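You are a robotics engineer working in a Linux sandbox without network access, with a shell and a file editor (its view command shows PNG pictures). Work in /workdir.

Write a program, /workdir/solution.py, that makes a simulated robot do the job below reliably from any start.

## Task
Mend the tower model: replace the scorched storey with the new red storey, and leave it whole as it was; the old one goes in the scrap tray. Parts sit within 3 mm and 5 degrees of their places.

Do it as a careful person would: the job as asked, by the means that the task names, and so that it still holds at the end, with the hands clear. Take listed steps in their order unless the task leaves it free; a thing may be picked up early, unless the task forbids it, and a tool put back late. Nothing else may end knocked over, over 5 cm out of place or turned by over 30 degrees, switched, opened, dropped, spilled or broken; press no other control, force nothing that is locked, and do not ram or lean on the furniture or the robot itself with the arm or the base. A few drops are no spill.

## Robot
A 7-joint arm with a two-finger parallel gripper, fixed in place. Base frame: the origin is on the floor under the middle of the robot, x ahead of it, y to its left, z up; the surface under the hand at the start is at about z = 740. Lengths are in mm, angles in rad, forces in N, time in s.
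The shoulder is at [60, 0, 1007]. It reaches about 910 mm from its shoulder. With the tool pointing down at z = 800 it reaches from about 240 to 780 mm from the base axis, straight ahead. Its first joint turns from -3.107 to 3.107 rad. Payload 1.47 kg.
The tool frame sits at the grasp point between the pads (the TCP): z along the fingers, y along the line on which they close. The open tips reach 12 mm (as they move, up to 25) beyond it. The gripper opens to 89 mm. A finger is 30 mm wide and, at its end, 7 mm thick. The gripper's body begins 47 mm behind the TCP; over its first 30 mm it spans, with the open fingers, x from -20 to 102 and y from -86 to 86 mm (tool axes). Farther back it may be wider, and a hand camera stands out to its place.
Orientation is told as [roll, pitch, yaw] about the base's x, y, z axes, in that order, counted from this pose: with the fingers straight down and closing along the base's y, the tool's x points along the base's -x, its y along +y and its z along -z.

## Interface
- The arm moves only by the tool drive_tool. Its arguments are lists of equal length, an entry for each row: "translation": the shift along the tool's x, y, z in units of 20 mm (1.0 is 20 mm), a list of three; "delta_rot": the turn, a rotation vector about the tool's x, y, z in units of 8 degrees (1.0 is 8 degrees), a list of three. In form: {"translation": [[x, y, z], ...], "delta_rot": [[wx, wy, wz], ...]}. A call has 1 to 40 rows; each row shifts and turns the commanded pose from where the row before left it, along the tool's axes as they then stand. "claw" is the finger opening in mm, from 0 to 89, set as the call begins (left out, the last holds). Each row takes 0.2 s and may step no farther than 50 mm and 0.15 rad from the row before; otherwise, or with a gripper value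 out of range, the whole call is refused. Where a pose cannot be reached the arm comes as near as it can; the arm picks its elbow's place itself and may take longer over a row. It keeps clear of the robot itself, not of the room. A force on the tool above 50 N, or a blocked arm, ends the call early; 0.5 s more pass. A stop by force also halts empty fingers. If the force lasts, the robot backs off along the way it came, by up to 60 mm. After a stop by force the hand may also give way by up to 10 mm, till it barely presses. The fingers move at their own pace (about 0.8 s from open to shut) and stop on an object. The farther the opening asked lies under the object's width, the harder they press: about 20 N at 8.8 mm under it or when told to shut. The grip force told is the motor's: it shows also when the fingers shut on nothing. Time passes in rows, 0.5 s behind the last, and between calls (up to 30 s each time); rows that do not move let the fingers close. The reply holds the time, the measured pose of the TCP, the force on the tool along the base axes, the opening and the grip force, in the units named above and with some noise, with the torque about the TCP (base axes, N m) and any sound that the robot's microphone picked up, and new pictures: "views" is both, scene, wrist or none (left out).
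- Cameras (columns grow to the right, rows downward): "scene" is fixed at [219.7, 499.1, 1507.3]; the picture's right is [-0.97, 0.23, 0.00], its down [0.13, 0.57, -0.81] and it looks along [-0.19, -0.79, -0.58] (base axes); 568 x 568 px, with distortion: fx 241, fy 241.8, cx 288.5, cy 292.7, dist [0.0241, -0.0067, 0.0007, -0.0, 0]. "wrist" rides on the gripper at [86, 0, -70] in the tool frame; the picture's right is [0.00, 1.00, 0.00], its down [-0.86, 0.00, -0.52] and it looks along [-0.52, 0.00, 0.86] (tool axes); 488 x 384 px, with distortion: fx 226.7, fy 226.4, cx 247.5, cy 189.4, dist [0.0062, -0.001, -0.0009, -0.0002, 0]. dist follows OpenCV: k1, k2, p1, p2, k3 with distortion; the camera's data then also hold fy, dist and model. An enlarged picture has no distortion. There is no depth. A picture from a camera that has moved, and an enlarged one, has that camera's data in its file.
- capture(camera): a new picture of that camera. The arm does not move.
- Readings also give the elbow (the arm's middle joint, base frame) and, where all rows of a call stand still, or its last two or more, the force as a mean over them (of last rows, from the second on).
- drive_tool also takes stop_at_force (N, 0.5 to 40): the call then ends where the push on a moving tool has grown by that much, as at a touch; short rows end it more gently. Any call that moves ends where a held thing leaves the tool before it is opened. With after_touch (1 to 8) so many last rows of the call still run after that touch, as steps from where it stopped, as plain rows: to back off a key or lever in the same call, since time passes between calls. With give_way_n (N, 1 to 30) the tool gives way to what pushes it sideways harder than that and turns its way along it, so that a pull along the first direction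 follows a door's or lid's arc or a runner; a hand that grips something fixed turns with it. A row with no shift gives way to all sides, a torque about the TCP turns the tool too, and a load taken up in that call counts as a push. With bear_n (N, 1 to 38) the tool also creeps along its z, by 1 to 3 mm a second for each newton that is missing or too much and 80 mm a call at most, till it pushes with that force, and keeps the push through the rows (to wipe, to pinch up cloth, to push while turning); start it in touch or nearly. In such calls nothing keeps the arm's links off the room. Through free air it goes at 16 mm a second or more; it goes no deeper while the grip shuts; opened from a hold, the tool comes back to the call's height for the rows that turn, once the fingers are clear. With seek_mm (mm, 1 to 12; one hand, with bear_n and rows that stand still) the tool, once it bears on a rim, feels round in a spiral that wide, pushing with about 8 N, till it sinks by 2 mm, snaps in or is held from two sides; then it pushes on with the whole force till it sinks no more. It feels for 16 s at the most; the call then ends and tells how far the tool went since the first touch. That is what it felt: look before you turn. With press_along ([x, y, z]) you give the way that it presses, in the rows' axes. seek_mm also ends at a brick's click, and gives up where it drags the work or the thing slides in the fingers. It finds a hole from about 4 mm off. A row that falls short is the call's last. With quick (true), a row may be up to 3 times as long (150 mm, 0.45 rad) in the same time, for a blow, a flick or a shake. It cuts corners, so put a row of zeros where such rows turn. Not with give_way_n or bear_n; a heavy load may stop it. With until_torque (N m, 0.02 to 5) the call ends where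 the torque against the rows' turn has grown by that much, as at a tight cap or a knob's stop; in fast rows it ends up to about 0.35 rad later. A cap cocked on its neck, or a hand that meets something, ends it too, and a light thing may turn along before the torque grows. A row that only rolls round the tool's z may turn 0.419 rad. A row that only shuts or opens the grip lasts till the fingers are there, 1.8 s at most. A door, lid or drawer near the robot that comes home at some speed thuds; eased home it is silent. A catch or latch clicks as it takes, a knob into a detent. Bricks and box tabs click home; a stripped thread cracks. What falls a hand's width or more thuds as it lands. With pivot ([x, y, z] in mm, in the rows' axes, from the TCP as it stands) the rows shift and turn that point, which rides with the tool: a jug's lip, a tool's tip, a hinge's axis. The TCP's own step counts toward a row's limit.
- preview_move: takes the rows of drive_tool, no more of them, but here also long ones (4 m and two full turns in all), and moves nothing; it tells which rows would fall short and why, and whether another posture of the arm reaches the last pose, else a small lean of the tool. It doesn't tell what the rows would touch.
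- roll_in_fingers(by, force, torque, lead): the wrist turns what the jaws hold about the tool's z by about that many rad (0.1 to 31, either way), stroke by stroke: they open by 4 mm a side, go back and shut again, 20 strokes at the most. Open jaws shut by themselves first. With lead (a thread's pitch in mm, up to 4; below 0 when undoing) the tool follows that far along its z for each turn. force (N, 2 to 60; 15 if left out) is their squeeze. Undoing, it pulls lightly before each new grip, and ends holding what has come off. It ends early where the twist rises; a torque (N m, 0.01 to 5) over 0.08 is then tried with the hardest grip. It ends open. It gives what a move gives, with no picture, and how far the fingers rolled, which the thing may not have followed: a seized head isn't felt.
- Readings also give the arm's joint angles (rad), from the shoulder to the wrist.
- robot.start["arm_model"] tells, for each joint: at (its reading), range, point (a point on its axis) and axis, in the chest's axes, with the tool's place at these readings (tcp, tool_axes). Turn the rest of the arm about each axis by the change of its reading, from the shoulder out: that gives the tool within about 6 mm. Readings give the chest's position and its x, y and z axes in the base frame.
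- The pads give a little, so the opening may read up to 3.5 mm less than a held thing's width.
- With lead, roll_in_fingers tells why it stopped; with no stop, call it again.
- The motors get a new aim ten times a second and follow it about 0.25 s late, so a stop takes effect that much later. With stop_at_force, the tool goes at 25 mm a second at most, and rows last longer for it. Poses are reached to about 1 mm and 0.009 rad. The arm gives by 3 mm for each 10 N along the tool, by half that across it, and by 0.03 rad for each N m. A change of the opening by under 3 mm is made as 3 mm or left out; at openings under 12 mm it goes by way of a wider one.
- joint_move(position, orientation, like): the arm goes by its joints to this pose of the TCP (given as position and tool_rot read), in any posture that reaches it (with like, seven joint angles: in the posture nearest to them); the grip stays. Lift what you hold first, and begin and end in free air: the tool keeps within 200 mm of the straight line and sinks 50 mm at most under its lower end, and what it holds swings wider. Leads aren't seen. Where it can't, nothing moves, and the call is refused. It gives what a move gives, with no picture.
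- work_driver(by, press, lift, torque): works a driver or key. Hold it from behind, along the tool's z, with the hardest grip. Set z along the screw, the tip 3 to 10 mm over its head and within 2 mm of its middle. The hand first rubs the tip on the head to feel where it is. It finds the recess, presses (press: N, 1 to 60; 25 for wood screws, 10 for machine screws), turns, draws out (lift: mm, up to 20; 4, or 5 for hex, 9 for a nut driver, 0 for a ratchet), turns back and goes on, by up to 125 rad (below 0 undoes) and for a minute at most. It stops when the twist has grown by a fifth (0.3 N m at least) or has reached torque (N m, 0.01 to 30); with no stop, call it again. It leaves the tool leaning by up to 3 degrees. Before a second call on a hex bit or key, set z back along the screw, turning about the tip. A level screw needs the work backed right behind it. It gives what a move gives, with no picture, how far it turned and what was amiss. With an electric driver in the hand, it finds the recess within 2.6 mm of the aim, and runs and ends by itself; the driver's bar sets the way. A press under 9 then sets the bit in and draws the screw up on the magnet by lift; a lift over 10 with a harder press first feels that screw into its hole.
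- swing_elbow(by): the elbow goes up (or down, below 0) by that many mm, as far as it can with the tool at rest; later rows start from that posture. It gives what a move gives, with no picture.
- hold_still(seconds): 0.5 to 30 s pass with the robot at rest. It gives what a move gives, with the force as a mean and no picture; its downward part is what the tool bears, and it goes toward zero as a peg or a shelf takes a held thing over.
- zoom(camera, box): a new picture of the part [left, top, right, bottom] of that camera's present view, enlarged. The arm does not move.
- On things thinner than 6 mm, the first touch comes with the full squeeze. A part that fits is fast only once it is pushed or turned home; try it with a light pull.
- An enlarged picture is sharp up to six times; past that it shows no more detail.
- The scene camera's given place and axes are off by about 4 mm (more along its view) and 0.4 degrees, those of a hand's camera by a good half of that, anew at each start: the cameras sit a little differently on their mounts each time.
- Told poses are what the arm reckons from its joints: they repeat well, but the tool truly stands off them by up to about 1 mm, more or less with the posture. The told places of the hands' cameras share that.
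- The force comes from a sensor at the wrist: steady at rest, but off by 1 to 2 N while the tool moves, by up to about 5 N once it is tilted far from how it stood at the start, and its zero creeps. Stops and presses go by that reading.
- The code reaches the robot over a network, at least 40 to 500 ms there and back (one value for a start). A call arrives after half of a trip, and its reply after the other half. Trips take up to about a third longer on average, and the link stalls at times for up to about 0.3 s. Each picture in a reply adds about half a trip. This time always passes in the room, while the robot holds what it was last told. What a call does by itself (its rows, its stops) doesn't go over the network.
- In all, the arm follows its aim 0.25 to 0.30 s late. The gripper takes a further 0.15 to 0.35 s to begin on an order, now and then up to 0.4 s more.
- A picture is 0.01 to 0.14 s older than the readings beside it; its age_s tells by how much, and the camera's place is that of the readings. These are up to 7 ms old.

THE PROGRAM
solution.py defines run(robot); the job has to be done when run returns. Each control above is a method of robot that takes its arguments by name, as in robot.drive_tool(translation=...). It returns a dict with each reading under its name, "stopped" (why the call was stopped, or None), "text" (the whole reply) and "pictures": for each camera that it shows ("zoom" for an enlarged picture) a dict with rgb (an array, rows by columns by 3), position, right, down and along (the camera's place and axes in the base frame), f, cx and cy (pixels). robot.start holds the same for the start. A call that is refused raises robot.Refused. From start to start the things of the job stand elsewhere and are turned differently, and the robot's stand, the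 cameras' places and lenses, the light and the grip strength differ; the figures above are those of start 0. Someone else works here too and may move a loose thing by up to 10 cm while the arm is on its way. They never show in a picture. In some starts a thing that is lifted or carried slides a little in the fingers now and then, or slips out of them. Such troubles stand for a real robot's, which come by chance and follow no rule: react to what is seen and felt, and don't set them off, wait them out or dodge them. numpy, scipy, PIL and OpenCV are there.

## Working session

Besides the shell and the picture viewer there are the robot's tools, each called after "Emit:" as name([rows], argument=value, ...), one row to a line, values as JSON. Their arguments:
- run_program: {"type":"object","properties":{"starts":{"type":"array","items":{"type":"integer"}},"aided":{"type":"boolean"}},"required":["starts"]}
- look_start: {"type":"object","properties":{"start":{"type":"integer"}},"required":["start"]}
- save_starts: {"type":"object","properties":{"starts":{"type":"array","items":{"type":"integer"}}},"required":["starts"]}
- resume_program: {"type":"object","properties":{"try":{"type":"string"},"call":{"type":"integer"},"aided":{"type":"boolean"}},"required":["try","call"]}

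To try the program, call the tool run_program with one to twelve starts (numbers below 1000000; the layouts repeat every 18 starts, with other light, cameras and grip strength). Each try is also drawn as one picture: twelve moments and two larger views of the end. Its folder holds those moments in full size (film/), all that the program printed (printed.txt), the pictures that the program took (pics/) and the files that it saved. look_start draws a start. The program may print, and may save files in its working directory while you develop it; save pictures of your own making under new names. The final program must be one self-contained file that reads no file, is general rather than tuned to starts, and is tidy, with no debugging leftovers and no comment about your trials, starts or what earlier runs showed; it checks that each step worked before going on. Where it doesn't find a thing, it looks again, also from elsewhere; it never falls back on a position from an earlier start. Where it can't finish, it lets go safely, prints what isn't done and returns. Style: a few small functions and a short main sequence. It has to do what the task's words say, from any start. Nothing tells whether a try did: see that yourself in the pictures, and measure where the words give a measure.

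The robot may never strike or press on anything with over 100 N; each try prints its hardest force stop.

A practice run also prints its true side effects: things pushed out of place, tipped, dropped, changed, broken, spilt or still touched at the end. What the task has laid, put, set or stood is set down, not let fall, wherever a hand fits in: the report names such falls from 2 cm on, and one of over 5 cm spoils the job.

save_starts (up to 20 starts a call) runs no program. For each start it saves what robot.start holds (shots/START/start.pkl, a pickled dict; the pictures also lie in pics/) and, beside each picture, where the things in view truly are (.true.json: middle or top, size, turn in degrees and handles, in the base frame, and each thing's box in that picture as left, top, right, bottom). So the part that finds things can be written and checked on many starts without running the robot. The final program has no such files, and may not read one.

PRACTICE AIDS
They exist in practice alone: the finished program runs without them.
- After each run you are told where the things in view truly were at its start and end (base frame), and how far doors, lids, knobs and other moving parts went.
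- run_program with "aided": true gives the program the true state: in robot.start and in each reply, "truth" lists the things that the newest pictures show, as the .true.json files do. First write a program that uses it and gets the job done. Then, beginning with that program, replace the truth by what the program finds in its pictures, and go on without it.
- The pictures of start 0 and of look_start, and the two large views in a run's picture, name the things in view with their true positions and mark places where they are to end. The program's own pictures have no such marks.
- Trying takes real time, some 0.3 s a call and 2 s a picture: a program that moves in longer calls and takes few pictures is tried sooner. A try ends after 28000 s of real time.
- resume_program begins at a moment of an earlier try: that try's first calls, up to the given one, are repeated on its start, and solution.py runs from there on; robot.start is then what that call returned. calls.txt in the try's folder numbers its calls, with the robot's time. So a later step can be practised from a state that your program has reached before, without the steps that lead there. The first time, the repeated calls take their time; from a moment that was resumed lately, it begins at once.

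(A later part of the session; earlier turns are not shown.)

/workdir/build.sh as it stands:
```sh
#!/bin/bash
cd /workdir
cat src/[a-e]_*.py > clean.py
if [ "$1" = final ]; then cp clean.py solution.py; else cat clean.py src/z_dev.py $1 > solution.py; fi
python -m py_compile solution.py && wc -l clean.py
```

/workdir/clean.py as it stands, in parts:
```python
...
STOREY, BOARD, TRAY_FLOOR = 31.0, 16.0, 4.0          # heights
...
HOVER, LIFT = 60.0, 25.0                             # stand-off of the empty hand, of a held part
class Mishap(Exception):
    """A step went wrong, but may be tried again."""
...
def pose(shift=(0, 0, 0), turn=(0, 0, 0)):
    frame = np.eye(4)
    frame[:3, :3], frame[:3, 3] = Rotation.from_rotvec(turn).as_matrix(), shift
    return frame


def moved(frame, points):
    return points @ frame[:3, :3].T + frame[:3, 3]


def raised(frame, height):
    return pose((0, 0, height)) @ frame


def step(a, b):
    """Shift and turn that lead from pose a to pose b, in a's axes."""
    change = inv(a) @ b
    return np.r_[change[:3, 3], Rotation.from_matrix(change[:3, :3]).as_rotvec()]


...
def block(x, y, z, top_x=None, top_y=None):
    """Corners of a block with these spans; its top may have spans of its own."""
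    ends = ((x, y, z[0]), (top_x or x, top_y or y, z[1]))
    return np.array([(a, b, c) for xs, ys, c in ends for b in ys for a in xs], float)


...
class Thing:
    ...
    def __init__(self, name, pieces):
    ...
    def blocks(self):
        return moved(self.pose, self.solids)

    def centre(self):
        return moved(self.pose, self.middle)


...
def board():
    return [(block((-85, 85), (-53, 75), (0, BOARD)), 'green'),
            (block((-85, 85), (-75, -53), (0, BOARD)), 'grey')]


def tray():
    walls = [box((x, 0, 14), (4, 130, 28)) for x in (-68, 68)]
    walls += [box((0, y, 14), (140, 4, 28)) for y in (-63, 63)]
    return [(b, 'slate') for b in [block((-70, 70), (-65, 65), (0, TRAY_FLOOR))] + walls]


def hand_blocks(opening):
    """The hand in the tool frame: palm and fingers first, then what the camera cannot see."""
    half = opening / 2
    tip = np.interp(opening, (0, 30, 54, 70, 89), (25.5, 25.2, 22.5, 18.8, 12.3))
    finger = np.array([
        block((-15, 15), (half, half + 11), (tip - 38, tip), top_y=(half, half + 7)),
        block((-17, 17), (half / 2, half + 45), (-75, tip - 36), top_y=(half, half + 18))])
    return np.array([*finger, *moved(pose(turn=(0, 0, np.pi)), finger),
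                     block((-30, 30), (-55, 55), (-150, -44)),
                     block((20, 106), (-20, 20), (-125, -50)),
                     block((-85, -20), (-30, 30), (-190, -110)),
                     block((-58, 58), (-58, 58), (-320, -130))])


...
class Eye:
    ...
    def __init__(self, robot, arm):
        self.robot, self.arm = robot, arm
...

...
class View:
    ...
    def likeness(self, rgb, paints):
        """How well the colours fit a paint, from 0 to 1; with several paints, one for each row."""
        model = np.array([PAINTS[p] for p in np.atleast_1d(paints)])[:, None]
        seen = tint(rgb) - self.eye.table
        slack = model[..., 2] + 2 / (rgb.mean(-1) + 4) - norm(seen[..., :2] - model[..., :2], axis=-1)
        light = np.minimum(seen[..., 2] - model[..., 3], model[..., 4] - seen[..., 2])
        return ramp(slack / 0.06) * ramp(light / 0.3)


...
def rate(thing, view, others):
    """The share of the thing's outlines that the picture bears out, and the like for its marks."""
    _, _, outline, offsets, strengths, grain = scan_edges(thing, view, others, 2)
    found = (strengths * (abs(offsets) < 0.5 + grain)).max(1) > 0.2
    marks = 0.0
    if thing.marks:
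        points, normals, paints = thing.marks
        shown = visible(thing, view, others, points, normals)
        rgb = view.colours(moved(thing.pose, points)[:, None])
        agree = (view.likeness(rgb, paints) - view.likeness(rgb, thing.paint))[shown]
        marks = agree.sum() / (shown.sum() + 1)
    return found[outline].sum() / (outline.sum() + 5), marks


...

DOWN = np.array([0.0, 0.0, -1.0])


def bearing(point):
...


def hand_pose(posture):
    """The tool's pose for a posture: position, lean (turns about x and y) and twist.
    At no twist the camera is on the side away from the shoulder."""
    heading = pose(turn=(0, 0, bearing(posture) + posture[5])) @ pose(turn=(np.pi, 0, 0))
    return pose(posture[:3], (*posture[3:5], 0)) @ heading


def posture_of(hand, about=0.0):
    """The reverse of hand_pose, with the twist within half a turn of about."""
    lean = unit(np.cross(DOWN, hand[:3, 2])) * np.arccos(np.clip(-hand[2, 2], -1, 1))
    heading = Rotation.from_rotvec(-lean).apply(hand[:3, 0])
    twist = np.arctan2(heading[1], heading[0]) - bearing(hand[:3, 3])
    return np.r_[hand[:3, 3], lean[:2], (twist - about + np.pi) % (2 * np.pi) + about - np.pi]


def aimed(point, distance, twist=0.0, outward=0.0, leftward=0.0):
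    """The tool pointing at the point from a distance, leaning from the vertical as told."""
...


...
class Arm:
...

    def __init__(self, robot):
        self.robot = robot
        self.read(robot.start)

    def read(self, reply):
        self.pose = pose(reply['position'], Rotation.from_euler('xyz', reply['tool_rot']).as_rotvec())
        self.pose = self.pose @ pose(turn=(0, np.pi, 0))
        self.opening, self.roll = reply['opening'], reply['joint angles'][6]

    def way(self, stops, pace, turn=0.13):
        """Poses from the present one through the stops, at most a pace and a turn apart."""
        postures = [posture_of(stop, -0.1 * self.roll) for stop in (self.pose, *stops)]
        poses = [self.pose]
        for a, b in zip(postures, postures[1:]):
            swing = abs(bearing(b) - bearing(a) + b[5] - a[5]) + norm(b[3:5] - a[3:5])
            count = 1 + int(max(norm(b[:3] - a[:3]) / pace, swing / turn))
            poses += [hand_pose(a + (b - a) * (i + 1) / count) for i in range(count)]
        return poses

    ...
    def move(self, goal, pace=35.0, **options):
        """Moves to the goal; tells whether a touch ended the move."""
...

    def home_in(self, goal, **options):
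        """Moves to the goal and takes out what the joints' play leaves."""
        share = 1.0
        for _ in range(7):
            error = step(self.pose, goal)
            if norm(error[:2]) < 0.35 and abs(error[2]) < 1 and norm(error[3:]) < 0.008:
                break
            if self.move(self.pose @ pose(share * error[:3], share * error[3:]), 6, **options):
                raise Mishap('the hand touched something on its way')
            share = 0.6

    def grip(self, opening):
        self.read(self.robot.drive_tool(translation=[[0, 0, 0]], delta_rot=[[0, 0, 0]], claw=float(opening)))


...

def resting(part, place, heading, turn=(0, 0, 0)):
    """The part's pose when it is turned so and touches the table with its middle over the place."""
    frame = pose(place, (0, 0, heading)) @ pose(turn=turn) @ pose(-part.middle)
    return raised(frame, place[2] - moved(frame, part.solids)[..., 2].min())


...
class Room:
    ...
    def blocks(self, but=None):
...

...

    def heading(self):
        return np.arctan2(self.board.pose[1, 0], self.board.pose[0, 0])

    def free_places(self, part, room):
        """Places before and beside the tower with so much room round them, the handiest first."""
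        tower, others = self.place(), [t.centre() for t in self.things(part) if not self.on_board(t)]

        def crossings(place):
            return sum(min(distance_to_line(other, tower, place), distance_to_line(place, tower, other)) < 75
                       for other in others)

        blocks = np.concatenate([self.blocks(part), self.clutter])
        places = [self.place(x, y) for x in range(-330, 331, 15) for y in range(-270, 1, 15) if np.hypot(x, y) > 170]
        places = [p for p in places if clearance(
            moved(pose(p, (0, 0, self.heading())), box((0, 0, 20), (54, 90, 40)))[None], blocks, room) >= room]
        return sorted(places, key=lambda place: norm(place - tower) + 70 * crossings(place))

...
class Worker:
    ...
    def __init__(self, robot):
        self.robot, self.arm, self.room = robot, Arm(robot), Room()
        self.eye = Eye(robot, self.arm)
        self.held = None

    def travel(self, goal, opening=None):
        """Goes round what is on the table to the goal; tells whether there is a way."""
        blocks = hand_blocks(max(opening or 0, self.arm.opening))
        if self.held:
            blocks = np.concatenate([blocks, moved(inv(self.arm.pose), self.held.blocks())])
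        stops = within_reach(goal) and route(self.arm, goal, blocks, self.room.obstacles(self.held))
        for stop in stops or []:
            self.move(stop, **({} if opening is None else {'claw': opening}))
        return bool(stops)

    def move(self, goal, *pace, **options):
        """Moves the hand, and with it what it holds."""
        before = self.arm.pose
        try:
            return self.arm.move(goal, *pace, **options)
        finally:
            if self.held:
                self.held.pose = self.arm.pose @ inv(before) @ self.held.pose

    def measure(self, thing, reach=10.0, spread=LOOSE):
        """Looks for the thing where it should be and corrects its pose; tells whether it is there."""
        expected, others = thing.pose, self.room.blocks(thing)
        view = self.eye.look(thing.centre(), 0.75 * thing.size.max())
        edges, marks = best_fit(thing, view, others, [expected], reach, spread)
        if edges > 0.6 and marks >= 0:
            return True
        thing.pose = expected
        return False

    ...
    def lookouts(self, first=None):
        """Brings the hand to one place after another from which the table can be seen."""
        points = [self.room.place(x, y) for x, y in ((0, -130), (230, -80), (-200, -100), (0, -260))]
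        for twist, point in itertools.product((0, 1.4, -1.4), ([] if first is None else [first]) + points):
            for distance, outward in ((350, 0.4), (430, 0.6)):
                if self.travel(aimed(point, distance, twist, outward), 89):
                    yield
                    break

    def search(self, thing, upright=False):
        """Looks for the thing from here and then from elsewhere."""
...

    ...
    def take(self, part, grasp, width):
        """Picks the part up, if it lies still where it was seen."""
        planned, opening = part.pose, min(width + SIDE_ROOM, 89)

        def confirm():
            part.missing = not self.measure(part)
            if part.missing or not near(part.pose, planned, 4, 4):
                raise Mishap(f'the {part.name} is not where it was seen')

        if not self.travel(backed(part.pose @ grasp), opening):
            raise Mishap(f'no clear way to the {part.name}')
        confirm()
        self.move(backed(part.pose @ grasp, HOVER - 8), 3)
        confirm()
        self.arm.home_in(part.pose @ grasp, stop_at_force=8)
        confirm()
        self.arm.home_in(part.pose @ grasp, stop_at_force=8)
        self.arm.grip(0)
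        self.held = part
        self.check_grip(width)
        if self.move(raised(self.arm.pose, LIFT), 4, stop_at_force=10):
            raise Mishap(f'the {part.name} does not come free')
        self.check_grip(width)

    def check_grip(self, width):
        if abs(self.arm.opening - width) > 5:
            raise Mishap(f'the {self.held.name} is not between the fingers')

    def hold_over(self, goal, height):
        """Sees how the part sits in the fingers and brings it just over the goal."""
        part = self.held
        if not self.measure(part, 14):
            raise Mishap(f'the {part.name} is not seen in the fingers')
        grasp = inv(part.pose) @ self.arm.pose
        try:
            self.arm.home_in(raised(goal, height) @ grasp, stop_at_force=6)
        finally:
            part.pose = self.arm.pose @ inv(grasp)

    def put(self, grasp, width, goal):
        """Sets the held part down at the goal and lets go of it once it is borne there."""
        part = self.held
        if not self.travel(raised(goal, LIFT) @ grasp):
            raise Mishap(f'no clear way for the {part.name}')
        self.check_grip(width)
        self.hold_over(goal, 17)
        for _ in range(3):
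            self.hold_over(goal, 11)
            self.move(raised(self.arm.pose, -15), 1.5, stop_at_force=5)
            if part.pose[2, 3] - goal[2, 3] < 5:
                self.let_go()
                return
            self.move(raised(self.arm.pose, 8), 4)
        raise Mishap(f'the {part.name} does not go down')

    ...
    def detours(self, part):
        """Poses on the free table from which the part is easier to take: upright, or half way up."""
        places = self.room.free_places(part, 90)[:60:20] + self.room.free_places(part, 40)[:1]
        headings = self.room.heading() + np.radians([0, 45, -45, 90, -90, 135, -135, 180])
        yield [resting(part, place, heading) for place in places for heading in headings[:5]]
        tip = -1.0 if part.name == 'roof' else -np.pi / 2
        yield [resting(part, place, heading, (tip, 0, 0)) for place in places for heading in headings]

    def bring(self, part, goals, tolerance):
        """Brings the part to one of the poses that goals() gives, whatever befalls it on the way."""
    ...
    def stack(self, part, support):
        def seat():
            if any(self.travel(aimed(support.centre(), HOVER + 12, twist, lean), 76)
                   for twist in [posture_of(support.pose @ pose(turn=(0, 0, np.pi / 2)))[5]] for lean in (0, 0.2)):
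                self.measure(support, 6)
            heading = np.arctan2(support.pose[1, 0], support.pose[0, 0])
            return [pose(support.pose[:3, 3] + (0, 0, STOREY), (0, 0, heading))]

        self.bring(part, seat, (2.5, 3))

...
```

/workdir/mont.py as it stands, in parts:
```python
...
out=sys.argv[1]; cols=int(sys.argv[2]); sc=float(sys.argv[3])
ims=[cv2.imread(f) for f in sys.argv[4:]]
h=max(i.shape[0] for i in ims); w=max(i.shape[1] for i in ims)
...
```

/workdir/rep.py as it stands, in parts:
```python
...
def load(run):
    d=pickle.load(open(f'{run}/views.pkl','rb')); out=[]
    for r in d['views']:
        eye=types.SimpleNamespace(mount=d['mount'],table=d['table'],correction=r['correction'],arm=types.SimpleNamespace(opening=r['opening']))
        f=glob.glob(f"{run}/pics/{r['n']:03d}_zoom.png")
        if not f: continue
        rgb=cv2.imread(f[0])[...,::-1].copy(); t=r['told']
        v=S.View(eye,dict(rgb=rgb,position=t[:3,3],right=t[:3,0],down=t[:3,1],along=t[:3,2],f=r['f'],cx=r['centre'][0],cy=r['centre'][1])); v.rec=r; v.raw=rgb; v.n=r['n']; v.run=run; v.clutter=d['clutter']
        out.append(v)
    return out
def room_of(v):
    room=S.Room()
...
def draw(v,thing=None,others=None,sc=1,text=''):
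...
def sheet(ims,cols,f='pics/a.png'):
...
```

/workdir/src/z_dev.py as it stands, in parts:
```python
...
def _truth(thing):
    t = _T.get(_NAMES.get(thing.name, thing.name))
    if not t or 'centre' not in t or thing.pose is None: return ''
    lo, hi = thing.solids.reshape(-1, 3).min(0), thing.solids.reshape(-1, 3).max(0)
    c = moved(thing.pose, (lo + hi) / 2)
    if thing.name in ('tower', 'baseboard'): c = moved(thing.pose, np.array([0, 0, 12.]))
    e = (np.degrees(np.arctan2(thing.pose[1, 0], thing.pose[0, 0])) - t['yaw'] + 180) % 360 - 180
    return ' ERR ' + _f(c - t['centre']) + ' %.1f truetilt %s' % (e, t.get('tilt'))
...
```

Emit:
run_program(starts=[2], aided=true)

```text
start 2: the program ran to its end; ended at 54 s after 46 calls; force stops 0; side effects: none; picture: runs/010_start2/film.png
truly, at the start (base frame, mm): grey storey middle [499.0, -357.0, 775.0], turned -135.0 degrees; red storey middle [627.0, -83.0, 759.0], turned -162.0 degrees; cream storey middle [495.0, -354.0, 837.0], turned -135.0 degrees; yellow storey middle [499.0, -357.0, 868.0], turned -135.0 degrees; blue storey middle [495.0, -354.0, 899.0], turned -135.0 degrees; white storey middle [499.0, -357.0, 930.0], turned -135.0 degrees; model roof middle [498.0, -357.0, 964.0], turned -135.0 degrees; scorched storey middle [499.0, -357.0, 806.0], turned -135.0 degrees; scrap tray top [304.0, -629.0, 744.0], turned -135.0 degrees; tower baseboard middle [499.0, -357.0, 752.0], turned -135.0 degrees
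truly, at the end (base frame, mm): grey storey middle [499.0, -357.0, 775.0], turned -135.0 degrees; cream storey middle [495.0, -354.0, 837.0], turned -135.0 degrees; yellow storey middle [499.0, -357.0, 868.0], turned -135.0 degrees; blue storey middle [495.0, -354.0, 899.0], turned -135.0 degrees; white storey middle [499.0, -357.0, 930.0], turned -135.0 degrees; model roof middle [498.0, -357.0, 964.0], turned -135.0 degrees; scorched storey middle [499.0, -357.0, 806.0], turned -135.0 degrees; scrap tray top [304.0, -629.0, 744.0], turned -135.0 degrees; tower baseboard middle [499.0, -357.0, 752.0], turned -135.0 degrees; scrap tray middle [304.0, -629.0, 754.0], turned -135.0 degrees
```

```bash
cd /workdir && cat runs/010_start2/log.txt
```

```text
[0.3, 0, 0, 0, 0, 0] -> [0.5 1.0 0.3] [0.00 0.06 0.11]
[0.3, 0, 0, 0, 0, 0] -> [-0.1 -0.2 0.0] [-0.00 -0.00 -0.00]
[0.3, 0, 0, 0, 0, 0] -> [-0.0 -0.0 0.0] [-0.00 -0.00 -0.00]
[0.3, 0, 0, 0, 0, 0] -> [0.6 -0.5 -0.2] [-0.00 -0.00 -0.00]
[0.3, 0, 0, 0, 0, 0] -> [-0.0 0.1 0.1] [-0.00 -0.00 -0.00]
[0.3, 0, 0, 0, 0, 0] -> [0.7 0.7 -0.2] [-0.00 -0.00 -0.00]
[0.3, 0, 0, 0, 0, 0] -> [-0.1 -0.1 0.1] [-0.00 -0.00 -0.00]
[0.3, 0, 0, 0, 0, 0] -> [0.7 -0.8 0.1] [-0.00 -0.00 -0.00]
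[0, -0.3, 0, 0, 0, 0] -> [-0.1 0.1 0.0] [-0.00 -0.00 -0.00]
[0, -0.3, 0, 0, 0, 0] -> [0.1 0.1 -0.0] [-0.00 -0.00 -0.00]
[0, -0.3, 0, 0, 0, 0] -> [-0.0 -0.0 0.0] [-0.00 -0.00 -0.00]
[0, -0.3, 0, 0, 0, 0] -> [-0.2 -1.8 -0.1] [-0.00 -0.00 -0.00]
[0, -0.3, 0, 0, 0, 0] -> [0.1 0.1 0.1] [-0.00 -0.00 -0.00]
[0, -0.3, 0, 0, 0, 0] -> [-0.0 -0.0 -0.1] [-0.00 -0.00 -0.00]
[0, -0.3, 0, 0, 0, 0] -> [-0.0 -0.0 0.0] [-0.00 -0.00 -0.00]
[0, -0.3, 0, 0, 0, 0] -> [-0.0 -0.0 0.0] [-0.00 -0.00 -0.00]
[1, 0, 0, 0, 0, 0] -> [1.0 -0.5 -0.0] [-0.00 -0.00 -0.00]
[-1, 0, 0, 0, 0, 0] -> [-0.1 0.1 0.0] [-0.00 -0.00 -0.00]
[0, 1, 0, 0, 0, 0] -> [-0.6 0.8 0.0] [-0.00 -0.00 -0.00]
[0, -1, 0, 0, 0, 0] -> [0.1 -0.1 -0.0] [-0.00 -0.00 -0.00]
[1, 1, 0, 0, 0, 0] -> [0.6 0.8 -0.0] [-0.00 -0.00 -0.00]
[-1, -1, 1, 0, 0, 0] -> [-0.9 -0.8 1.1] [-0.00 -0.00 -0.00]
[2, 0, 5, 0, 0, 0] -> [1.8 -0.7 5.1] [-0.00 -0.06 0.00]
[0, 0, 5, 0, 0, 0] -> [0.4 -0.2 5.1] [0.00 0.06 -0.00]
[0, 0, -5, 0, 0, 0] -> [-0.1 0.3 -5.3] [-0.00 -0.00 -0.00]
[0, 0, 0, 0.15, 0, 0] -> [0.0 0.0 0.3] [-0.00 -0.00 -0.00]
[0, 0, 0, 0.15, 0, 0] -> [-0.0 -0.0 -0.1] [-0.00 -0.00 -0.00]
[0, 0, 0, 0.15, 0, 0] -> [-0.1 0.1 0.1] [0.40 0.34 0.06]
[0, 0, 0, 0.15, 0, 0] -> [0.0 -0.0 -0.1] [0.00 -0.00 -0.00]
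[0, 0, 0, 0.15, 0, 0] -> [0.1 -0.1 0.0] [0.00 -0.00 -0.00]
[0, 0, 0, 0.15, 0, 0] -> [0.1 0.1 -0.0] [0.29 -0.34 0.00]
[0, 0, 0, 0.5, 0, 0] -> [-0.1 0.1 -0.0] [0.40 0.34 -0.06]
[0, 0, 0, -0.5, 0, 0] -> [0.1 0.1 -0.0] [0.00 -0.00 -0.00]
[0, 0, 0, 0, 0.5, 0] -> [0.1 -0.1 -0.2] [-0.40 0.40 -0.01]
[0, 0, 0, 0, -0.5, 0] -> [-0.4 -0.0 0.4] [0.40 -0.40 0.01]
[0, 0, 0, 0, 0, 0.5] -> [0.3 0.0 -0.2] [0.00 -0.00 -0.00]
[0, 0, 0, 0, 0, -0.5] -> [0.0 0.0 0.0] [0.00 -0.00 -0.00]
[0, 0, 15, 0, 0, 0] -> [-0.1 -0.3 15.1] [0.00 -0.00 -0.00]
[0, 0, 15, 0, 0, 0] -> [0.0 0.1 14.9] [0.00 -0.00 -0.00]
[0, 0, 15, 0, 0, 0] -> [-0.1 0.4 14.9] [0.00 -0.00 -0.00]
[0, 0, 15, 0, 0, 0] -> [-0.1 -0.3 14.8] [0.00 -0.00 -0.00]
[1.7, 0.4, 6.3, 0, 0, 0] -> [1.8 -0.1 6.4] [0.00 -0.00 -0.00]
[1.7, 0.4, 6.3, 0, 0, 0] -> [1.3 1.0 6.2] [0.00 -0.00 -0.00]
[1.7, 0.4, 6.3, 0, 0, 0] -> [1.4 0.6 6.0] [0.00 -0.00 -0.00]
[1.7, 0.4, 6.3, 0, 0, 0] -> [1.9 0.3 5.8] [0.00 -0.00 -0.00]
```

```bash
cd /workdir && python - <<'EOF'
s=open('rep.py').read()
s=s.replace("    for r in d['views']:\n","    files=sorted(glob.glob(f'{run}/pics/*_zoom.png'),key=lambda f:int(f.split('/')[-1].split('_')[0]))\n    for r,f in zip(d['views'],files):\n")
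s=s.replace('''        f=glob.glob(f"{run}/pics/{r['n']:03d}_zoom.png")\n        if not f: continue\n''','').replace("imread(f[0])","imread(f)")
open('rep.py','w').write(s)
EOF
python - <<'EOF'
from rep import *
L=load('runs/009_start2'); print(len(L), len(pickle.load(open('runs/009_start2/views.pkl','rb'))['views']))
V={v.n:v for v in L}
ims=[]
for n in (22,27,32,47,51,58):
    v=V[n]; room=room_of(v); t=room.tray; o=room.blocks(t); t.pose=S.pose((304,-629,740),(0,0,np.radians(-135)))
    ims.append(draw(v,t,o,1.3))
sheet(ims,3)
EOF
```

```text
111 111
```

View /workdir/pics/a.png

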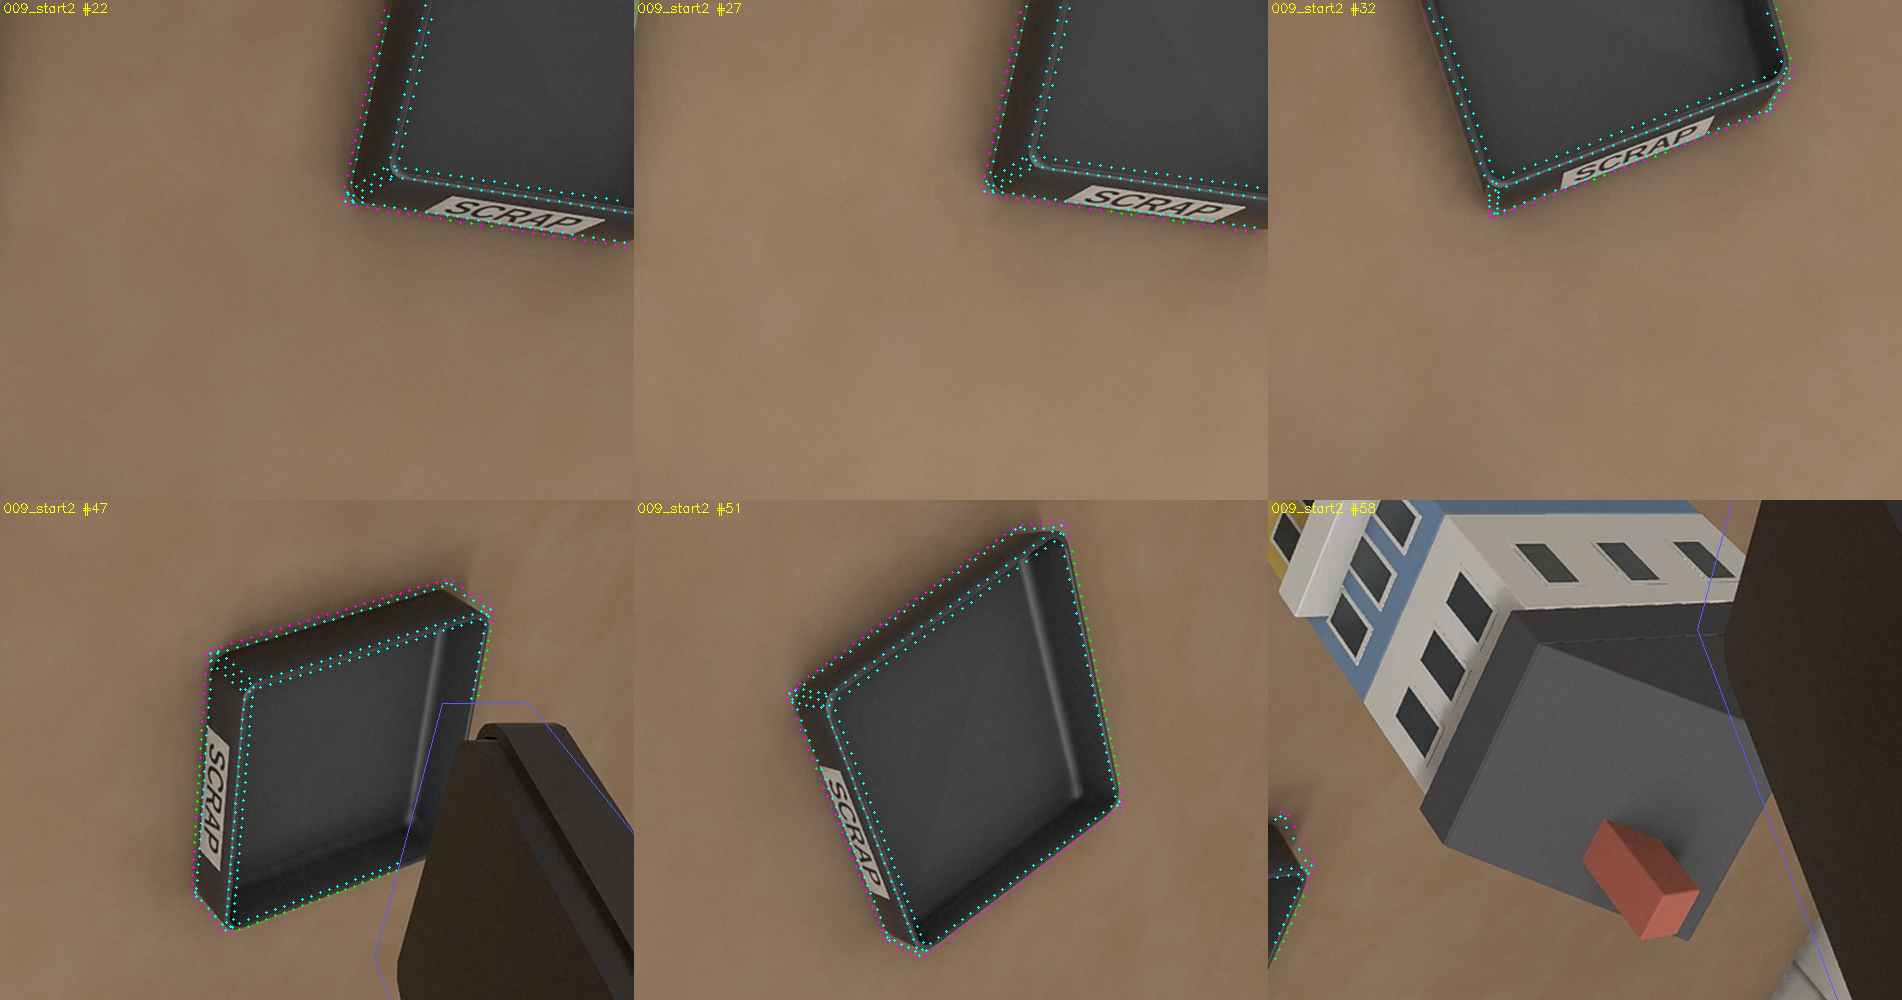

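```bash
cd /workdir && cat > ed.py <<'EOF'
def sub(path, old, new, count=1):
    s = open(path).read()
    assert s.count(old) >= 1, (path, old[:60])
    assert count != 1 or s.count(old) == 1, ('not unique', path, old[:60])
    open(path, 'w').write(s.replace(old, new))
def between(path, start, end, new):
    s = open(path).read(); a = s.index(start); b = s.index(end, a) if end else len(s)
    open(path, 'w').write(s[:a] + new + s[b:])
A, B, C, D, E, Z = ['/workdir/src/' + n + '.py' for n in ('a_geometry', 'b_vision', 'c_arm', 'd_plan', 'e_job', 'z_dev')]
EOF
python - <<'EOF'
from ed import *
between(A,'def tray():','def hand_blocks','''def tray():
    walls = [block((63, 67), (-62, 62), (0, 28), (66, 70), (-65, 65)),
             block((-67, 67), (58, 62), (0, 28), (-70, 70), (61, 65))]
    walls += [moved(pose(turn=(0, 0, np.pi)), wall) for wall in walls]
    return [(b, 'slate') for b in [block((-67, 67), (-62, 62), (0, TRAY_FLOOR))] + walls]


''')
sub(A,'''def step(a, b):''','''def heading(frame):
    return np.arctan2(frame[1, 0], frame[0, 0])


def step(a, b):''')
sub(B,"    found = (strengths * (abs(offsets) < 0.5 + grain)).max(1) > 0.2","    found = (strengths * (abs(offsets) < thing.size.max() / 120 + grain)).max(1) > 0.2")
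sub(B,"    return found[outline].sum() / (outline.sum() + 5), marks","    return found[outline].sum() / max(outline.sum(), thing.size[:2].sum() / 4), marks")
sub(B,'''        slack = model[..., 2] + 2 / (rgb.mean(-1) + 4) - norm(seen[..., :2] - model[..., :2], axis=-1)
''','''        gloom = 0.3 * np.clip(-0.8 - seen[..., 2], 0, 1)
        slack = model[..., 2] + gloom + 0.02 - norm(seen[..., :2] - model[..., :2], axis=-1)
''')
sub(C,"    heading = pose(turn=(0, 0, bearing(posture) + posture[5])) @ pose(turn=(np.pi, 0, 0))\n    return pose(posture[:3], (*posture[3:5], 0)) @ heading",
"    upright = pose(turn=(0, 0, bearing(posture) + posture[5])) @ pose(turn=(np.pi, 0, 0))\n    return pose(posture[:3], (*posture[3:5], 0)) @ upright")
sub(C,"    heading = Rotation.from_rotvec(-lean).apply(hand[:3, 0])\n    twist = np.arctan2(heading[1], heading[0]) - bearing(hand[:3, 3])","    twist = heading(pose(turn=-lean) @ hand) - bearing(hand[:3, 3])")
between(C,'    def __init__(self, robot):','    def way(','''    def __init__(self, robot):
        self.robot, self.held, self.pose = robot, None, None
        self.read(robot.start)

    def read(self, reply):
        turn = Rotation.from_euler('xyz', reply['tool_rot']) * Rotation.from_euler('y', np.pi)
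        before, self.pose = self.pose, pose(reply['position'], turn.as_rotvec())
        self.opening, self.roll = reply['opening'], reply['joint angles'][6]
        if self.held:
            self.held.pose = self.pose @ inv(before) @ self.held.pose

''')
between(C,'    def home_in(','    def grip(','''    def home_in(self, goal, force):
        """Moves gently to the goal, then corrects each axis that is more than half a step off."""
        for left in range(5, -1, -1):
            if self.move(goal if left == 5 else pose(self.pose[:3, 3] + error[:3], error[3:]) @ pose(-self.pose[:3, 3]) @ self.pose,
                         6, stop_at_force=force):
                raise Mishap('the hand touched something on its way')
            error = np.r_[goal[:3, 3] - self.pose[:3, 3], self.pose[:3, :3] @ step(self.pose, goal)[3:]]
            error *= 0.8 * (abs(error) > HALF_STEPS)
            if not error.any():
                return

''')
between(C,'    def home_in(','    def grip(','''    def home_in(self, goal, force):
        """Moves gently to the goal, correcting each axis that is more than half a step off."""
        for share in (1, 0.8, 0.8, 0.8, 0.8, 0.8):
            place = self.pose[:3, 3]
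            error = np.r_[goal[:3, 3] - place, self.pose[:3, :3] @ step(self.pose, goal)[3:]]
            error *= share * (abs(error) > HALF_STEPS)
            if not error.any():
                return
            if self.move(pose(place + error[:3], error[3:]) @ pose(-place) @ self.pose, 6, stop_at_force=force):
                raise Mishap('the hand touched something on its way')

''')
sub(C,"DOWN = np.array([0.0, 0.0, -1.0])\n","DOWN = np.array([0.0, 0.0, -1.0])\nHALF_STEPS = (0.6, 0.6, 1.2, 0.007, 0.007, 0.007)     # the arm moves in steps of 1 mm and 0.009 rad\n")
sub(D,"    def heading(self):\n        return np.arctan2(self.board.pose[1, 0], self.board.pose[0, 0])\n\n","")
sub(D,"self.heading()","heading(self.board.pose)")
sub(D,"def resting(part, place, heading, turn","def resting(part, place, yaw, turn")
sub(D,"pose(place, (0, 0, heading)) @","pose(place, (0, 0, yaw)) @")
s=open(E).read()
a=s.index('    def move(self, goal, *pace'); b=s.index('    def measure(')
s=s[:a]+s[b:]
s=s.replace("        self.held = None\n\n    def travel","\n    def travel").replace('self.move(','self.arm.move(').replace('self.held','self.arm.held').replace('self.room.heading()','heading(self.room.board.pose)').replace('room.heading()','heading(room.board.pose)')
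s=s.replace("stop_at_force=8)\n        confirm()","8)\n        confirm()").replace("self.arm.home_in(part.pose @ grasp, stop_at_force=8)","self.arm.home_in(part.pose @ grasp, 8)")
s=s.replace("for heading in headings","for yaw in yaws").replace("headings =","yaws =").replace("place, heading)","place, yaw)").replace("place, heading, (tip","place, yaw, (tip")
open(E,'w').write(s)
between(E,"        grasp = inv(part.pose) @ self.arm.pose\n","    def put(","        self.arm.home_in(raised(goal, height) @ inv(part.pose) @ self.arm.pose, 6)\n\n")
between(E,"        def seat():","        self.bring(part, seat",'''        def seat():
            twist = heading(support.pose) + np.pi / 2 - bearing(support.centre())
            if any(self.travel(aimed(support.centre(), HOVER + 12, twist, lean), 76) for lean in (0, 0.2)):
                self.measure(support, 6)
            return [pose(support.pose[:3, 3] + (0, 0, STOREY), (0, 0, heading(support.pose)))]

''')
sub(E,"((0, -130), (230, -80), (-200, -100), (0, -260))","((40, 0), (280, 30), (-220, -20), (0, -200))")
sub(E,"((350, 0.4), (430, 0.6))","((380, 0.55), (450, 0.7))")
sub(Z,"self.held.name","self.arm.held.name"); sub(Z,"self.held.pose","self.arm.held.pose")
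sub(Z,"c = moved(thing.pose, (lo + hi) / 2)","c = moved(thing.pose, (lo + hi) / 2) - (0, 0, .5 * ('storey' in thing.name))")
EOF
./build.sh; cat > summ.py <<'EOF'
import sys,glob,re,numpy as np
for run in sorted(sum([glob.glob(f'runs/{a}_start*') for a in sys.argv[1:]],[]),key=lambda r:(r[:8],int(r.split('start')[1].split('_')[0]))):
    L=open(run+'/log.txt').read().split('\n')
    print('##',run, [l[l.index('ERR'):] for l in L if ' find_tower' in l and 'ERR' in l])
    low=[l[7:150] for l in L if (m:=re.search(r'best_fit .* n=1 (\S+) (\S+)',l)) and (float(m[1])<0.7 or float(m[2])<0.15)]
    for l in low[:6]: print('   ',l)
    if len(low)>6: print('    ... %d low'%len(low))
EOF
```

```text
950 clean.py
```

Emit:
run_program(starts=[0,1,3,4,5,6], aided=true)

```text
start 0: the program ran to its end; ended at 286 s after 258 calls; force stops 0; side effects: none; picture: runs/011_start0/film.png
truly, at the start (base frame, mm): grey storey middle [534.0, -463.0, 775.0], turned -135.0 degrees; red storey middle [607.0, -264.0, 759.0], turned -27.0 degrees; cream storey middle [530.0, -460.0, 837.0], turned -135.0 degrees; yellow storey middle [534.0, -463.0, 868.0], turned -135.0 degrees; blue storey middle [530.0, -460.0, 899.0], turned -135.0 degrees; white storey middle [534.0, -463.0, 930.0], turned -135.0 degrees; model roof middle [534.0, -463.0, 964.0], turned -135.0 degrees; scorched storey middle [534.0, -463.0, 806.0], turned -135.0 degrees; scrap tray top [339.0, -735.0, 744.0], turned -135.0 degrees
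truly, at the end (base frame, mm): grey storey middle [533.0, -463.0, 775.0], turned -135.0 degrees; red storey middle [607.0, -264.0, 759.0], turned -27.0 degrees; cream storey middle [255.0, -566.0, 759.0], turned -135.0 degrees; yellow storey middle [470.0, -252.0, 759.0], turned -135.0 degrees; blue storey middle [319.0, -396.0, 759.0], turned -135.0 degrees; white storey middle [408.0, -336.0, 759.0], turned -135.0 degrees; model roof middle [375.0, -538.0, 762.0], turned -135.0 degrees; scorched storey middle [338.0, -743.0, 763.0], turned -135.0 degrees; scrap tray top [339.0, -735.0, 744.0], turned -135.0 degrees; tower baseboard middle [534.0, -463.0, 752.0], turned -135.0 degrees
the scorched storey does not go down; trying again
Stopped: the scorched storey was not found. Not done: put the scorched storey in the tray; set on the red storey; set on the cream storey; set on the yellow storey; set on the blue storey; set on the white storey; set on the roof.
t=286 calls=258 cpu=12

start 1: the program ran to its end; ended at 612 s after 615 calls; force stops 0; side effects: none; picture: runs/011_start1/film.png
truly, at the start (base frame, mm): grey storey middle [463.0, -392.0, 775.0], turned -135.0 degrees; red storey middle [567.0, -214.0, 759.0], turned 147.0 degrees; cream storey middle [460.0, -389.0, 837.0], turned -135.0 degrees; yellow storey middle [463.0, -392.0, 868.0], turned -135.0 degrees; blue storey middle [460.0, -389.0, 899.0], turned -135.0 degrees; white storey middle [463.0, -392.0, 930.0], turned -135.0 degrees; model roof middle [463.0, -392.0, 964.0], turned -135.0 degrees; scorched storey middle [463.0, -392.0, 806.0], turned -135.0 degrees; scrap tray top [269.0, -665.0, 744.0], turned -135.0 degrees
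truly, at the end (base frame, mm): grey storey middle [462.0, -393.0, 775.0], turned -135.0 degrees; red storey middle [567.0, -214.0, 759.0], turned 147.0 degrees; cream storey middle [503.0, -94.0, 759.0], turned -135.0 degrees; yellow storey middle [252.0, -330.0, 759.0], turned -135.0 degrees; blue storey middle [408.0, -189.0, 759.0], turned -135.0 degrees; white storey middle [337.0, -266.0, 759.0], turned -135.0 degrees; model roof middle [304.0, -468.0, 762.0], turned -135.0 degrees; scorched storey middle [269.0, -672.0, 763.0], turned -135.0 degrees; scrap tray top [269.0, -665.0, 744.0], turned -135.0 degrees; tower baseboard middle [463.0, -393.0, 752.0], turned -135.0 degrees
the scorched storey does not go down; trying again
the scorched storey does not go down; trying again
the scorched storey does not go down; trying again
the scorched storey does not go down; trying again
the scorched storey does not go down; trying again
the scorched storey does not go down; trying again
the scorched storey does not go down; trying again
the scorched storey does not go down; trying again
the scorched storey does not go down; trying again
the scorched storey does not go down; trying again
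the scorched storey does not go down; trying again
the scorched storey does not go down; trying again
the scorched storey does not go down; trying again
the scorched storey does not go down; trying again
Stopped: the scorched storey could not be put in its place. Not done: put the scorched storey in the tray; set on the red storey; set on the cream storey; set on the yellow storey; set on the blue storey; set on the white storey; set on the roof.
t=612 calls=615 cpu=14

start 3: the program ran to its end; ended at 232 s after 247 calls; force stops 0; side effects: none; picture: runs/011_start3/film.png
truly, at the start (base frame, mm): grey storey middle [499.0, -357.0, 775.0], turned -135.0 degrees; red storey middle [590.0, -203.0, 759.0], turned -172.0 degrees; cream storey middle [495.0, -354.0, 837.0], turned -135.0 degrees; yellow storey middle [499.0, -357.0, 868.0], turned -135.0 degrees; blue storey middle [495.0, -354.0, 899.0], turned -135.0 degrees; white storey middle [499.0, -357.0, 930.0], turned -135.0 degrees; model roof middle [498.0, -357.0, 964.0], turned -135.0 degrees; scorched storey middle [499.0, -357.0, 806.0], turned -135.0 degrees; scrap tray top [304.0, -629.0, 744.0], turned -135.0 degrees
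truly, at the end (base frame, mm): grey storey middle [499.0, -357.0, 775.0], turned -135.0 degrees; red storey middle [590.0, -203.0, 759.0], turned -172.0 degrees; cream storey middle [495.0, -354.0, 837.0], turned -135.0 degrees; yellow storey middle [499.0, -357.0, 868.0], turned -135.0 degrees; blue storey middle [495.0, -354.0, 899.0], turned -135.0 degrees; white storey middle [372.0, -229.0, 759.0], turned -135.0 degrees; model roof middle [340.0, -432.0, 762.0], turned -135.0 degrees; scorched storey middle [499.0, -357.0, 806.0], turned -135.0 degrees; scrap tray top [304.0, -629.0, 744.0], turned -135.0 degrees; tower baseboard middle [499.0, -357.0, 752.0], turned -135.0 degrees
the white storey is not seen in the fingers; trying again
the white storey is not seen in the fingers; trying again
the white storey is not where it was seen; trying again
the white storey is not seen in the fingers; trying again
the white storey is not seen in the fingers; trying again
the white storey is not where it was seen; trying again
the white storey is not where it was seen; trying again
the white storey is not where it was seen; trying again
the white storey is not where it was seen; trying again
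the white storey is not where it was seen; trying again
the white storey is not where it was seen; trying again
the white storey is not where it was seen; trying again
the white storey is not where it was seen; trying again
the white storey is not seen in the fingers; trying again
Stopped: the white storey could not be put in its place. Not done: take off the white storey; take off the blue storey; take off the yellow storey; take off the cream storey; put the scorched storey in the tray; set on the red storey; set on the cream storey; set on the yellow storey; set on the blue storey; set on the white storey; set on the roof.
t=232 calls=247 cpu=13

start 4: the program ran to its end; ended at 389 s after 289 calls; force stops 0; side effects: none; picture: runs/011_start4/film.png
truly, at the start (base frame, mm): grey storey middle [499.0, -357.0, 775.0], turned -135.0 degrees; red storey middle [574.0, -184.0, 759.0], turned 138.0 degrees; cream storey middle [495.0, -354.0, 837.0], turned -135.0 degrees; yellow storey middle [499.0, -357.0, 868.0], turned -135.0 degrees; blue storey middle [495.0, -354.0, 899.0], turned -135.0 degrees; white storey middle [499.0, -357.0, 930.0], turned -135.0 degrees; model roof middle [498.0, -357.0, 964.0], turned -135.0 degrees; scorched storey middle [499.0, -357.0, 806.0], turned -135.0 degrees; scrap tray top [304.0, -629.0, 744.0], turned -135.0 degrees
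truly, at the end (base frame, mm): grey storey middle [499.0, -357.0, 775.0], turned -135.0 degrees; red storey middle [574.0, -184.0, 759.0], turned 138.0 degrees; cream storey middle [495.0, -354.0, 837.0], turned -135.0 degrees; yellow storey middle [499.0, -357.0, 868.0], turned -135.0 degrees; blue storey middle [495.0, -353.0, 899.0], turned -135.0 degrees; white storey middle [372.0, -230.0, 759.0], turned -135.0 degrees; model roof middle [339.0, -432.0, 762.0], turned -135.0 degrees; scorched storey middle [499.0, -357.0, 806.0], turned -135.0 degrees; scrap tray top [304.0, -629.0, 744.0], turned -135.0 degrees; tower baseboard middle [499.0, -357.0, 752.0], turned -135.0 degrees
the white storey is not seen in the fingers; trying again
the white storey is not where it was seen; trying again
the white storey is not where it was seen; trying again
the white storey is not where it was seen; trying again
the white storey is not where it was seen; trying again
the white storey is not seen in the fingers; trying again
the white storey is not seen in the fingers; trying again
the white storey is not seen in the fingers; trying again
the white storey is not seen in the fingers; trying again
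the white storey is not where it was seen; trying again
the white storey is not seen in the fingers; trying again
the white storey is not seen in the fingers; trying again
the white storey is not seen in the fingers; trying again
the white storey is not seen in the fingers; trying again
Stopped: the white storey could not be put in its place. Not done: take off the white storey; take off the blue storey; take off the yellow storey; take off the cream storey; put the scorched storey in the tray; set on the red storey; set on the cream storey; set on the yellow storey; set on the blue storey; set on the white storey; set on the roof.
t=389 calls=289 cpu=13

start 5: the program ran to its end; ended at 841 s after 524 calls; force stops 0; side effects: none; picture: runs/011_start5/film.png
truly, at the start (base frame, mm): grey storey middle [534.0, -392.0, 775.0], turned -135.0 degrees; red storey middle [525.0, -169.0, 759.0], turned 118.0 degrees; cream storey middle [530.0, -389.0, 837.0], turned -135.0 degrees; yellow storey middle [534.0, -392.0, 868.0], turned -135.0 degrees; blue storey middle [530.0, -389.0, 899.0], turned -135.0 degrees; white storey middle [534.0, -392.0, 930.0], turned -135.0 degrees; model roof middle [534.0, -392.0, 964.0], turned -135.0 degrees; scorched storey middle [534.0, -392.0, 806.0], turned -135.0 degrees; scrap tray top [339.0, -665.0, 744.0], turned -135.0 degrees
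truly, at the end (base frame, mm): grey storey middle [534.0, -392.0, 775.0], turned -135.0 degrees; red storey middle [551.0, -216.0, 759.0], turned 119.0 degrees; cream storey middle [637.0, -92.0, 759.0], turned -135.0 degrees; yellow storey middle [323.0, -329.0, 759.0], turned -135.0 degrees; blue storey middle [405.0, -262.0, 759.0], turned -135.0 degrees; white storey middle [662.0, -265.0, 759.0], turned -135.0 degrees; model roof middle [375.0, -466.0, 762.0], turned -135.0 degrees; scorched storey middle [205.0, -509.0, 759.0], turned -135.0 degrees; scrap tray top [339.0, -665.0, 744.0], turned -135.0 degrees; tower baseboard middle [534.0, -392.0, 752.0], turned -135.0 degrees
Stopped: the scorched storey could not be put in its place. Not done: put the scorched storey in the tray; set on the red storey; set on the cream storey; set on the yellow storey; set on the blue storey; set on the white storey; set on the roof.
t=841 calls=524 cpu=214

start 6: the program ran to its end; ended at 496 s after 542 calls; force stops 0; side effects: flats scrap was pushed out of place; picture: runs/011_start6/film.png
truly, at the start (base frame, mm): grey storey middle [569.0, -357.0, 775.0], turned -135.0 degrees; red storey middle [738.0, -186.0, 759.0], turned -81.0 degrees; cream storey middle [566.0, -354.0, 837.0], turned -135.0 degrees; yellow storey middle [569.0, -357.0, 868.0], turned -135.0 degrees; blue storey middle [566.0, -354.0, 899.0], turned -135.0 degrees; white storey middle [569.0, -357.0, 930.0], turned -135.0 degrees; model roof middle [569.0, -357.0, 964.0], turned -135.0 degrees; scorched storey middle [569.0, -357.0, 806.0], turned -135.0 degrees; scrap tray top [375.0, -629.0, 744.0], turned -135.0 degrees
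truly, at the end (base frame, mm): grey storey middle [570.0, -356.0, 775.0], turned -135.0 degrees; red storey middle [738.0, -186.0, 759.0], turned -81.0 degrees; cream storey middle [609.0, -99.0, 759.0], turned -135.0 degrees; yellow storey middle [368.0, -304.0, 759.0], turned -135.0 degrees; blue storey middle [513.0, -152.0, 759.0], turned -135.0 degrees; white storey middle [442.0, -230.0, 759.0], turned -135.0 degrees; model roof middle [422.0, -442.0, 762.0], turned -135.0 degrees; scorched storey middle [376.0, -646.0, 759.0], turned -135.0 degrees; scrap tray top [442.0, -730.0, 744.0], turned -135.0 degrees; tower baseboard middle [570.0, -357.0, 752.0], turned -135.0 degrees
the hand touched something on its way; trying again
the scorched storey is not seen in the fingers; trying again
the hand touched something on its way; trying again
the hand touched something on its way; trying again
the hand touched something on its way; trying again
the scorched storey is not seen in the fingers; trying again
the scorched storey is not where it was seen; trying again
the scorched storey is not where it was seen; trying again
the scorched storey is not where it was seen; trying again
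the scorched storey is not where it was seen; trying again
the scorched storey is not where it was seen; trying again
the scorched storey is not where it was seen; trying again
the scorched storey is not where it was seen; trying again
Stopped: the scorched storey could not be put in its place. Not done: put the scorched storey in the tray; set on the red storey; set on the cream storey; set on the yellow storey; set on the blue storey; set on the white storey; set on the roof.
t=496 calls=542 cpu=14
```

```bash
cd /workdir && python summ.py 011
```

```text
## runs/011_start0 ['ERR [-0.2 -1.3 -1.1] -0.1 truetilt 0 corr [1.1547 -1.3268 0.3270 -0.0054 0.0008 0.0048] (1.1s)']
    #72 best_fit white storey n=1 0.67 0.84 [407.8 -337.2 740.2] yaw -135.2 tilt 0.1 ERR [-0.1 -1.2 0.2] -0.2 truetilt 0 (0.0s)
## runs/011_start1 ['ERR [0.8 -1.4 -1.0] 0.0 truetilt 0 corr [0.0628 2.0423 -3.3231 0.0003 -0.0025 0.0009] (1.1s)']
    #66 best_fit white storey n=1 0.68 0.71 [336.6 -266.7 754.9] yaw -135.0 tilt 0.3 ERR [-0.5 0.3 -1.1] -0.0 truetilt 0 (0.0s)
    #72 best_fit white storey n=1 0.62 0.84 [336.8 -266.5 739.9] yaw -135.0 tilt 0.1 ERR [-0.2 -0.5 -0.1] 0.0 truetilt 0 (0.0s)
    #133 best_fit cream storey n=1 0.62 0.64 [505.1 -97.1 762.2] yaw -135.1 tilt 0.3 ERR [-0.4 0.4 -0.8] -0.1 truetilt 1 (0.0s)
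    #135 best_fit cream storey n=1 0.62 0.57 [505.9 -96.7 755.8] yaw -135.2 tilt 0.3 ERR [-0.5 -0.2 -1.2] -0.2 truetilt 1 (0.0s)
## runs/011_start3 ['ERR [0.9 -0.5 -1.3] -0.0 truetilt 0 corr [-2.8272 -0.6949 -2.1173 0.0014 0.0019 0.0018] (1.3s)']
    #63 best_fit white storey n=1 0.54 0.82 [372.7 -228.8 763.1] yaw -134.9 tilt 0.7 ERR [1.5 0.2 -0.9] 0.1 truetilt 1 (0.0s)
    #72 best_fit white storey n=1 0.64 0.78 [372.3 -229.5 740.2] yaw -134.9 tilt 0.0 ERR [1.3 -0.5 0.2] 0.1 truetilt 0 (0.0s)
    #74 best_fit white storey n=1 0.62 0.79 [372.6 -229.5 740.5] yaw -134.9 tilt 0.1 ERR [1.6 -0.5 0.5] 0.1 truetilt 0 (0.0s)
    #77 best_fit white storey n=1 0.61 0.74 [372.3 -229.1 739.9] yaw -134.9 tilt 0.3 ERR [1.4 -0.1 -0.1] 0.1 truetilt 0 (0.0s)
    #82 best_fit white storey n=1 0.50 0.75 [372.6 -230.1 763.4] yaw -135.0 tilt 0.1 ERR [1.6 -1.1 -0.6] 0.0 truetilt 0 (0.0s)
    #91 best_fit white storey n=1 0.61 0.80 [373.1 -230.2 740.4] yaw -135.0 tilt 0.1 ERR [1.1 -1.1 0.4] -0.0 truetilt 0 (0.0s)
    ... 44 low
## runs/011_start4 ['ERR [0.4 -1.1 -1.1] -0.2 truetilt 0 corr [0.0469 0.3253 -1.2203 0.0016 -0.0021 0.0021] (1.2s)']
    #67 best_fit white storey n=1 0.62 0.80 [373.8 -231.0 762.9] yaw -135.5 tilt 0.4 ERR [1.6 -0.9 -0.1] -0.5 truetilt 1 (0.0s)
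    #69 best_fit white storey n=1 0.54 0.82 [372.7 -230.2 755.7] yaw -135.5 tilt 0.4 ERR [1.6 -0.2 -0.3] -0.5 truetilt 1 (0.0s)
    #78 best_fit white storey n=1 0.63 0.75 [372.7 -230.5 740.5] yaw -135.6 tilt 0.1 ERR [0.7 -0.6 0.5] -0.6 truetilt 0 (0.0s)
    #80 best_fit white storey n=1 0.62 0.75 [373.0 -230.7 740.6] yaw -135.6 tilt 0.1 ERR [1.0 -0.7 0.6] -0.6 truetilt 0 (0.0s)
    #82 best_fit white storey n=1 0.59 0.79 [372.9 -230.6 740.3] yaw -135.5 tilt 0.1 ERR [1.0 -0.6 0.3] -0.5 truetilt 0 (0.0s)
    #90 best_fit white storey n=1 1.00 -0.33 [371.4 -229.4 771.8] yaw 44.5 tilt 178.7 ERR [-0.4 0.3 -7.2] 179.5 truetilt 0 (0.0s)
    ... 50 low
## runs/011_start5 ['ERR [-0.5 0.9 -1.5] 0.0 truetilt 0 corr [0.4673 -2.0929 -3.0707 -0.0032 -0.0013 0.0003] (1.1s)']
    #58 best_fit roof n=1 0.92 0.00 [373.1 -467.1 762.8] yaw -134.7 tilt 1.5 ERR [-1.0 1.5 -0.2] 0.3 truetilt 3 (0.0s)
    #64 best_fit roof n=1 0.93 0.09 [374.8 -466.6 755.9] yaw -135.0 tilt 0.6 ERR [-1.4 1.2 -0.1] -0.0 truetilt 2 (0.0s)
## runs/011_start6 ['ERR [0.8 1.4 -0.8] -0.0 truetilt 0 corr [0.1240 0.9099 -5.5730 -0.0027 0.0029 0.0011] (1.2s)']
    #68 best_fit white storey n=1 0.67 0.73 [442.8 -228.9 741.1] yaw -135.2 tilt 0.2 ERR [0.8 1.1 1.1] -0.2 truetilt 0 (0.0s)
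    #227 best_fit scorched storey n=1 0.60 0.00 [367.7 -637.7 745.0] yaw -135.7 tilt 6.8 ERR [-6.0 9.1 0.9] -0.7 truetilt 0 (0.0s)
    #338 best_fit scorched storey n=1 0.71 0.00 [374.3 -644.5 750.1] yaw -136.6 tilt 5.0 ERR [-2.0 3.6 1.0] -1.6 truetilt 1 (0.0s)
    #447 best_fit scorched storey n=1 0.55 -0.49 [369.9 -636.9 743.0] yaw -137.2 tilt 5.2 ERR [-6.4 10.2 -3.1] -2.2 truetilt 1 (0.0s)
    #477 best_fit scorched storey n=1 0.58 0.14 [373.3 -641.1 734.3] yaw -134.3 tilt 4.2 ERR [-1.5 4.1 -5.8] 0.7 truetilt 0 (0.0s)
    #505 best_fit scorched storey n=1 0.73 0.03 [375.6 -644.0 739.9] yaw -134.9 tilt 5.8 ERR [-1.8 3.4 -0.2] 0.1 truetilt 0 (0.0s)
    ... 11 low
```

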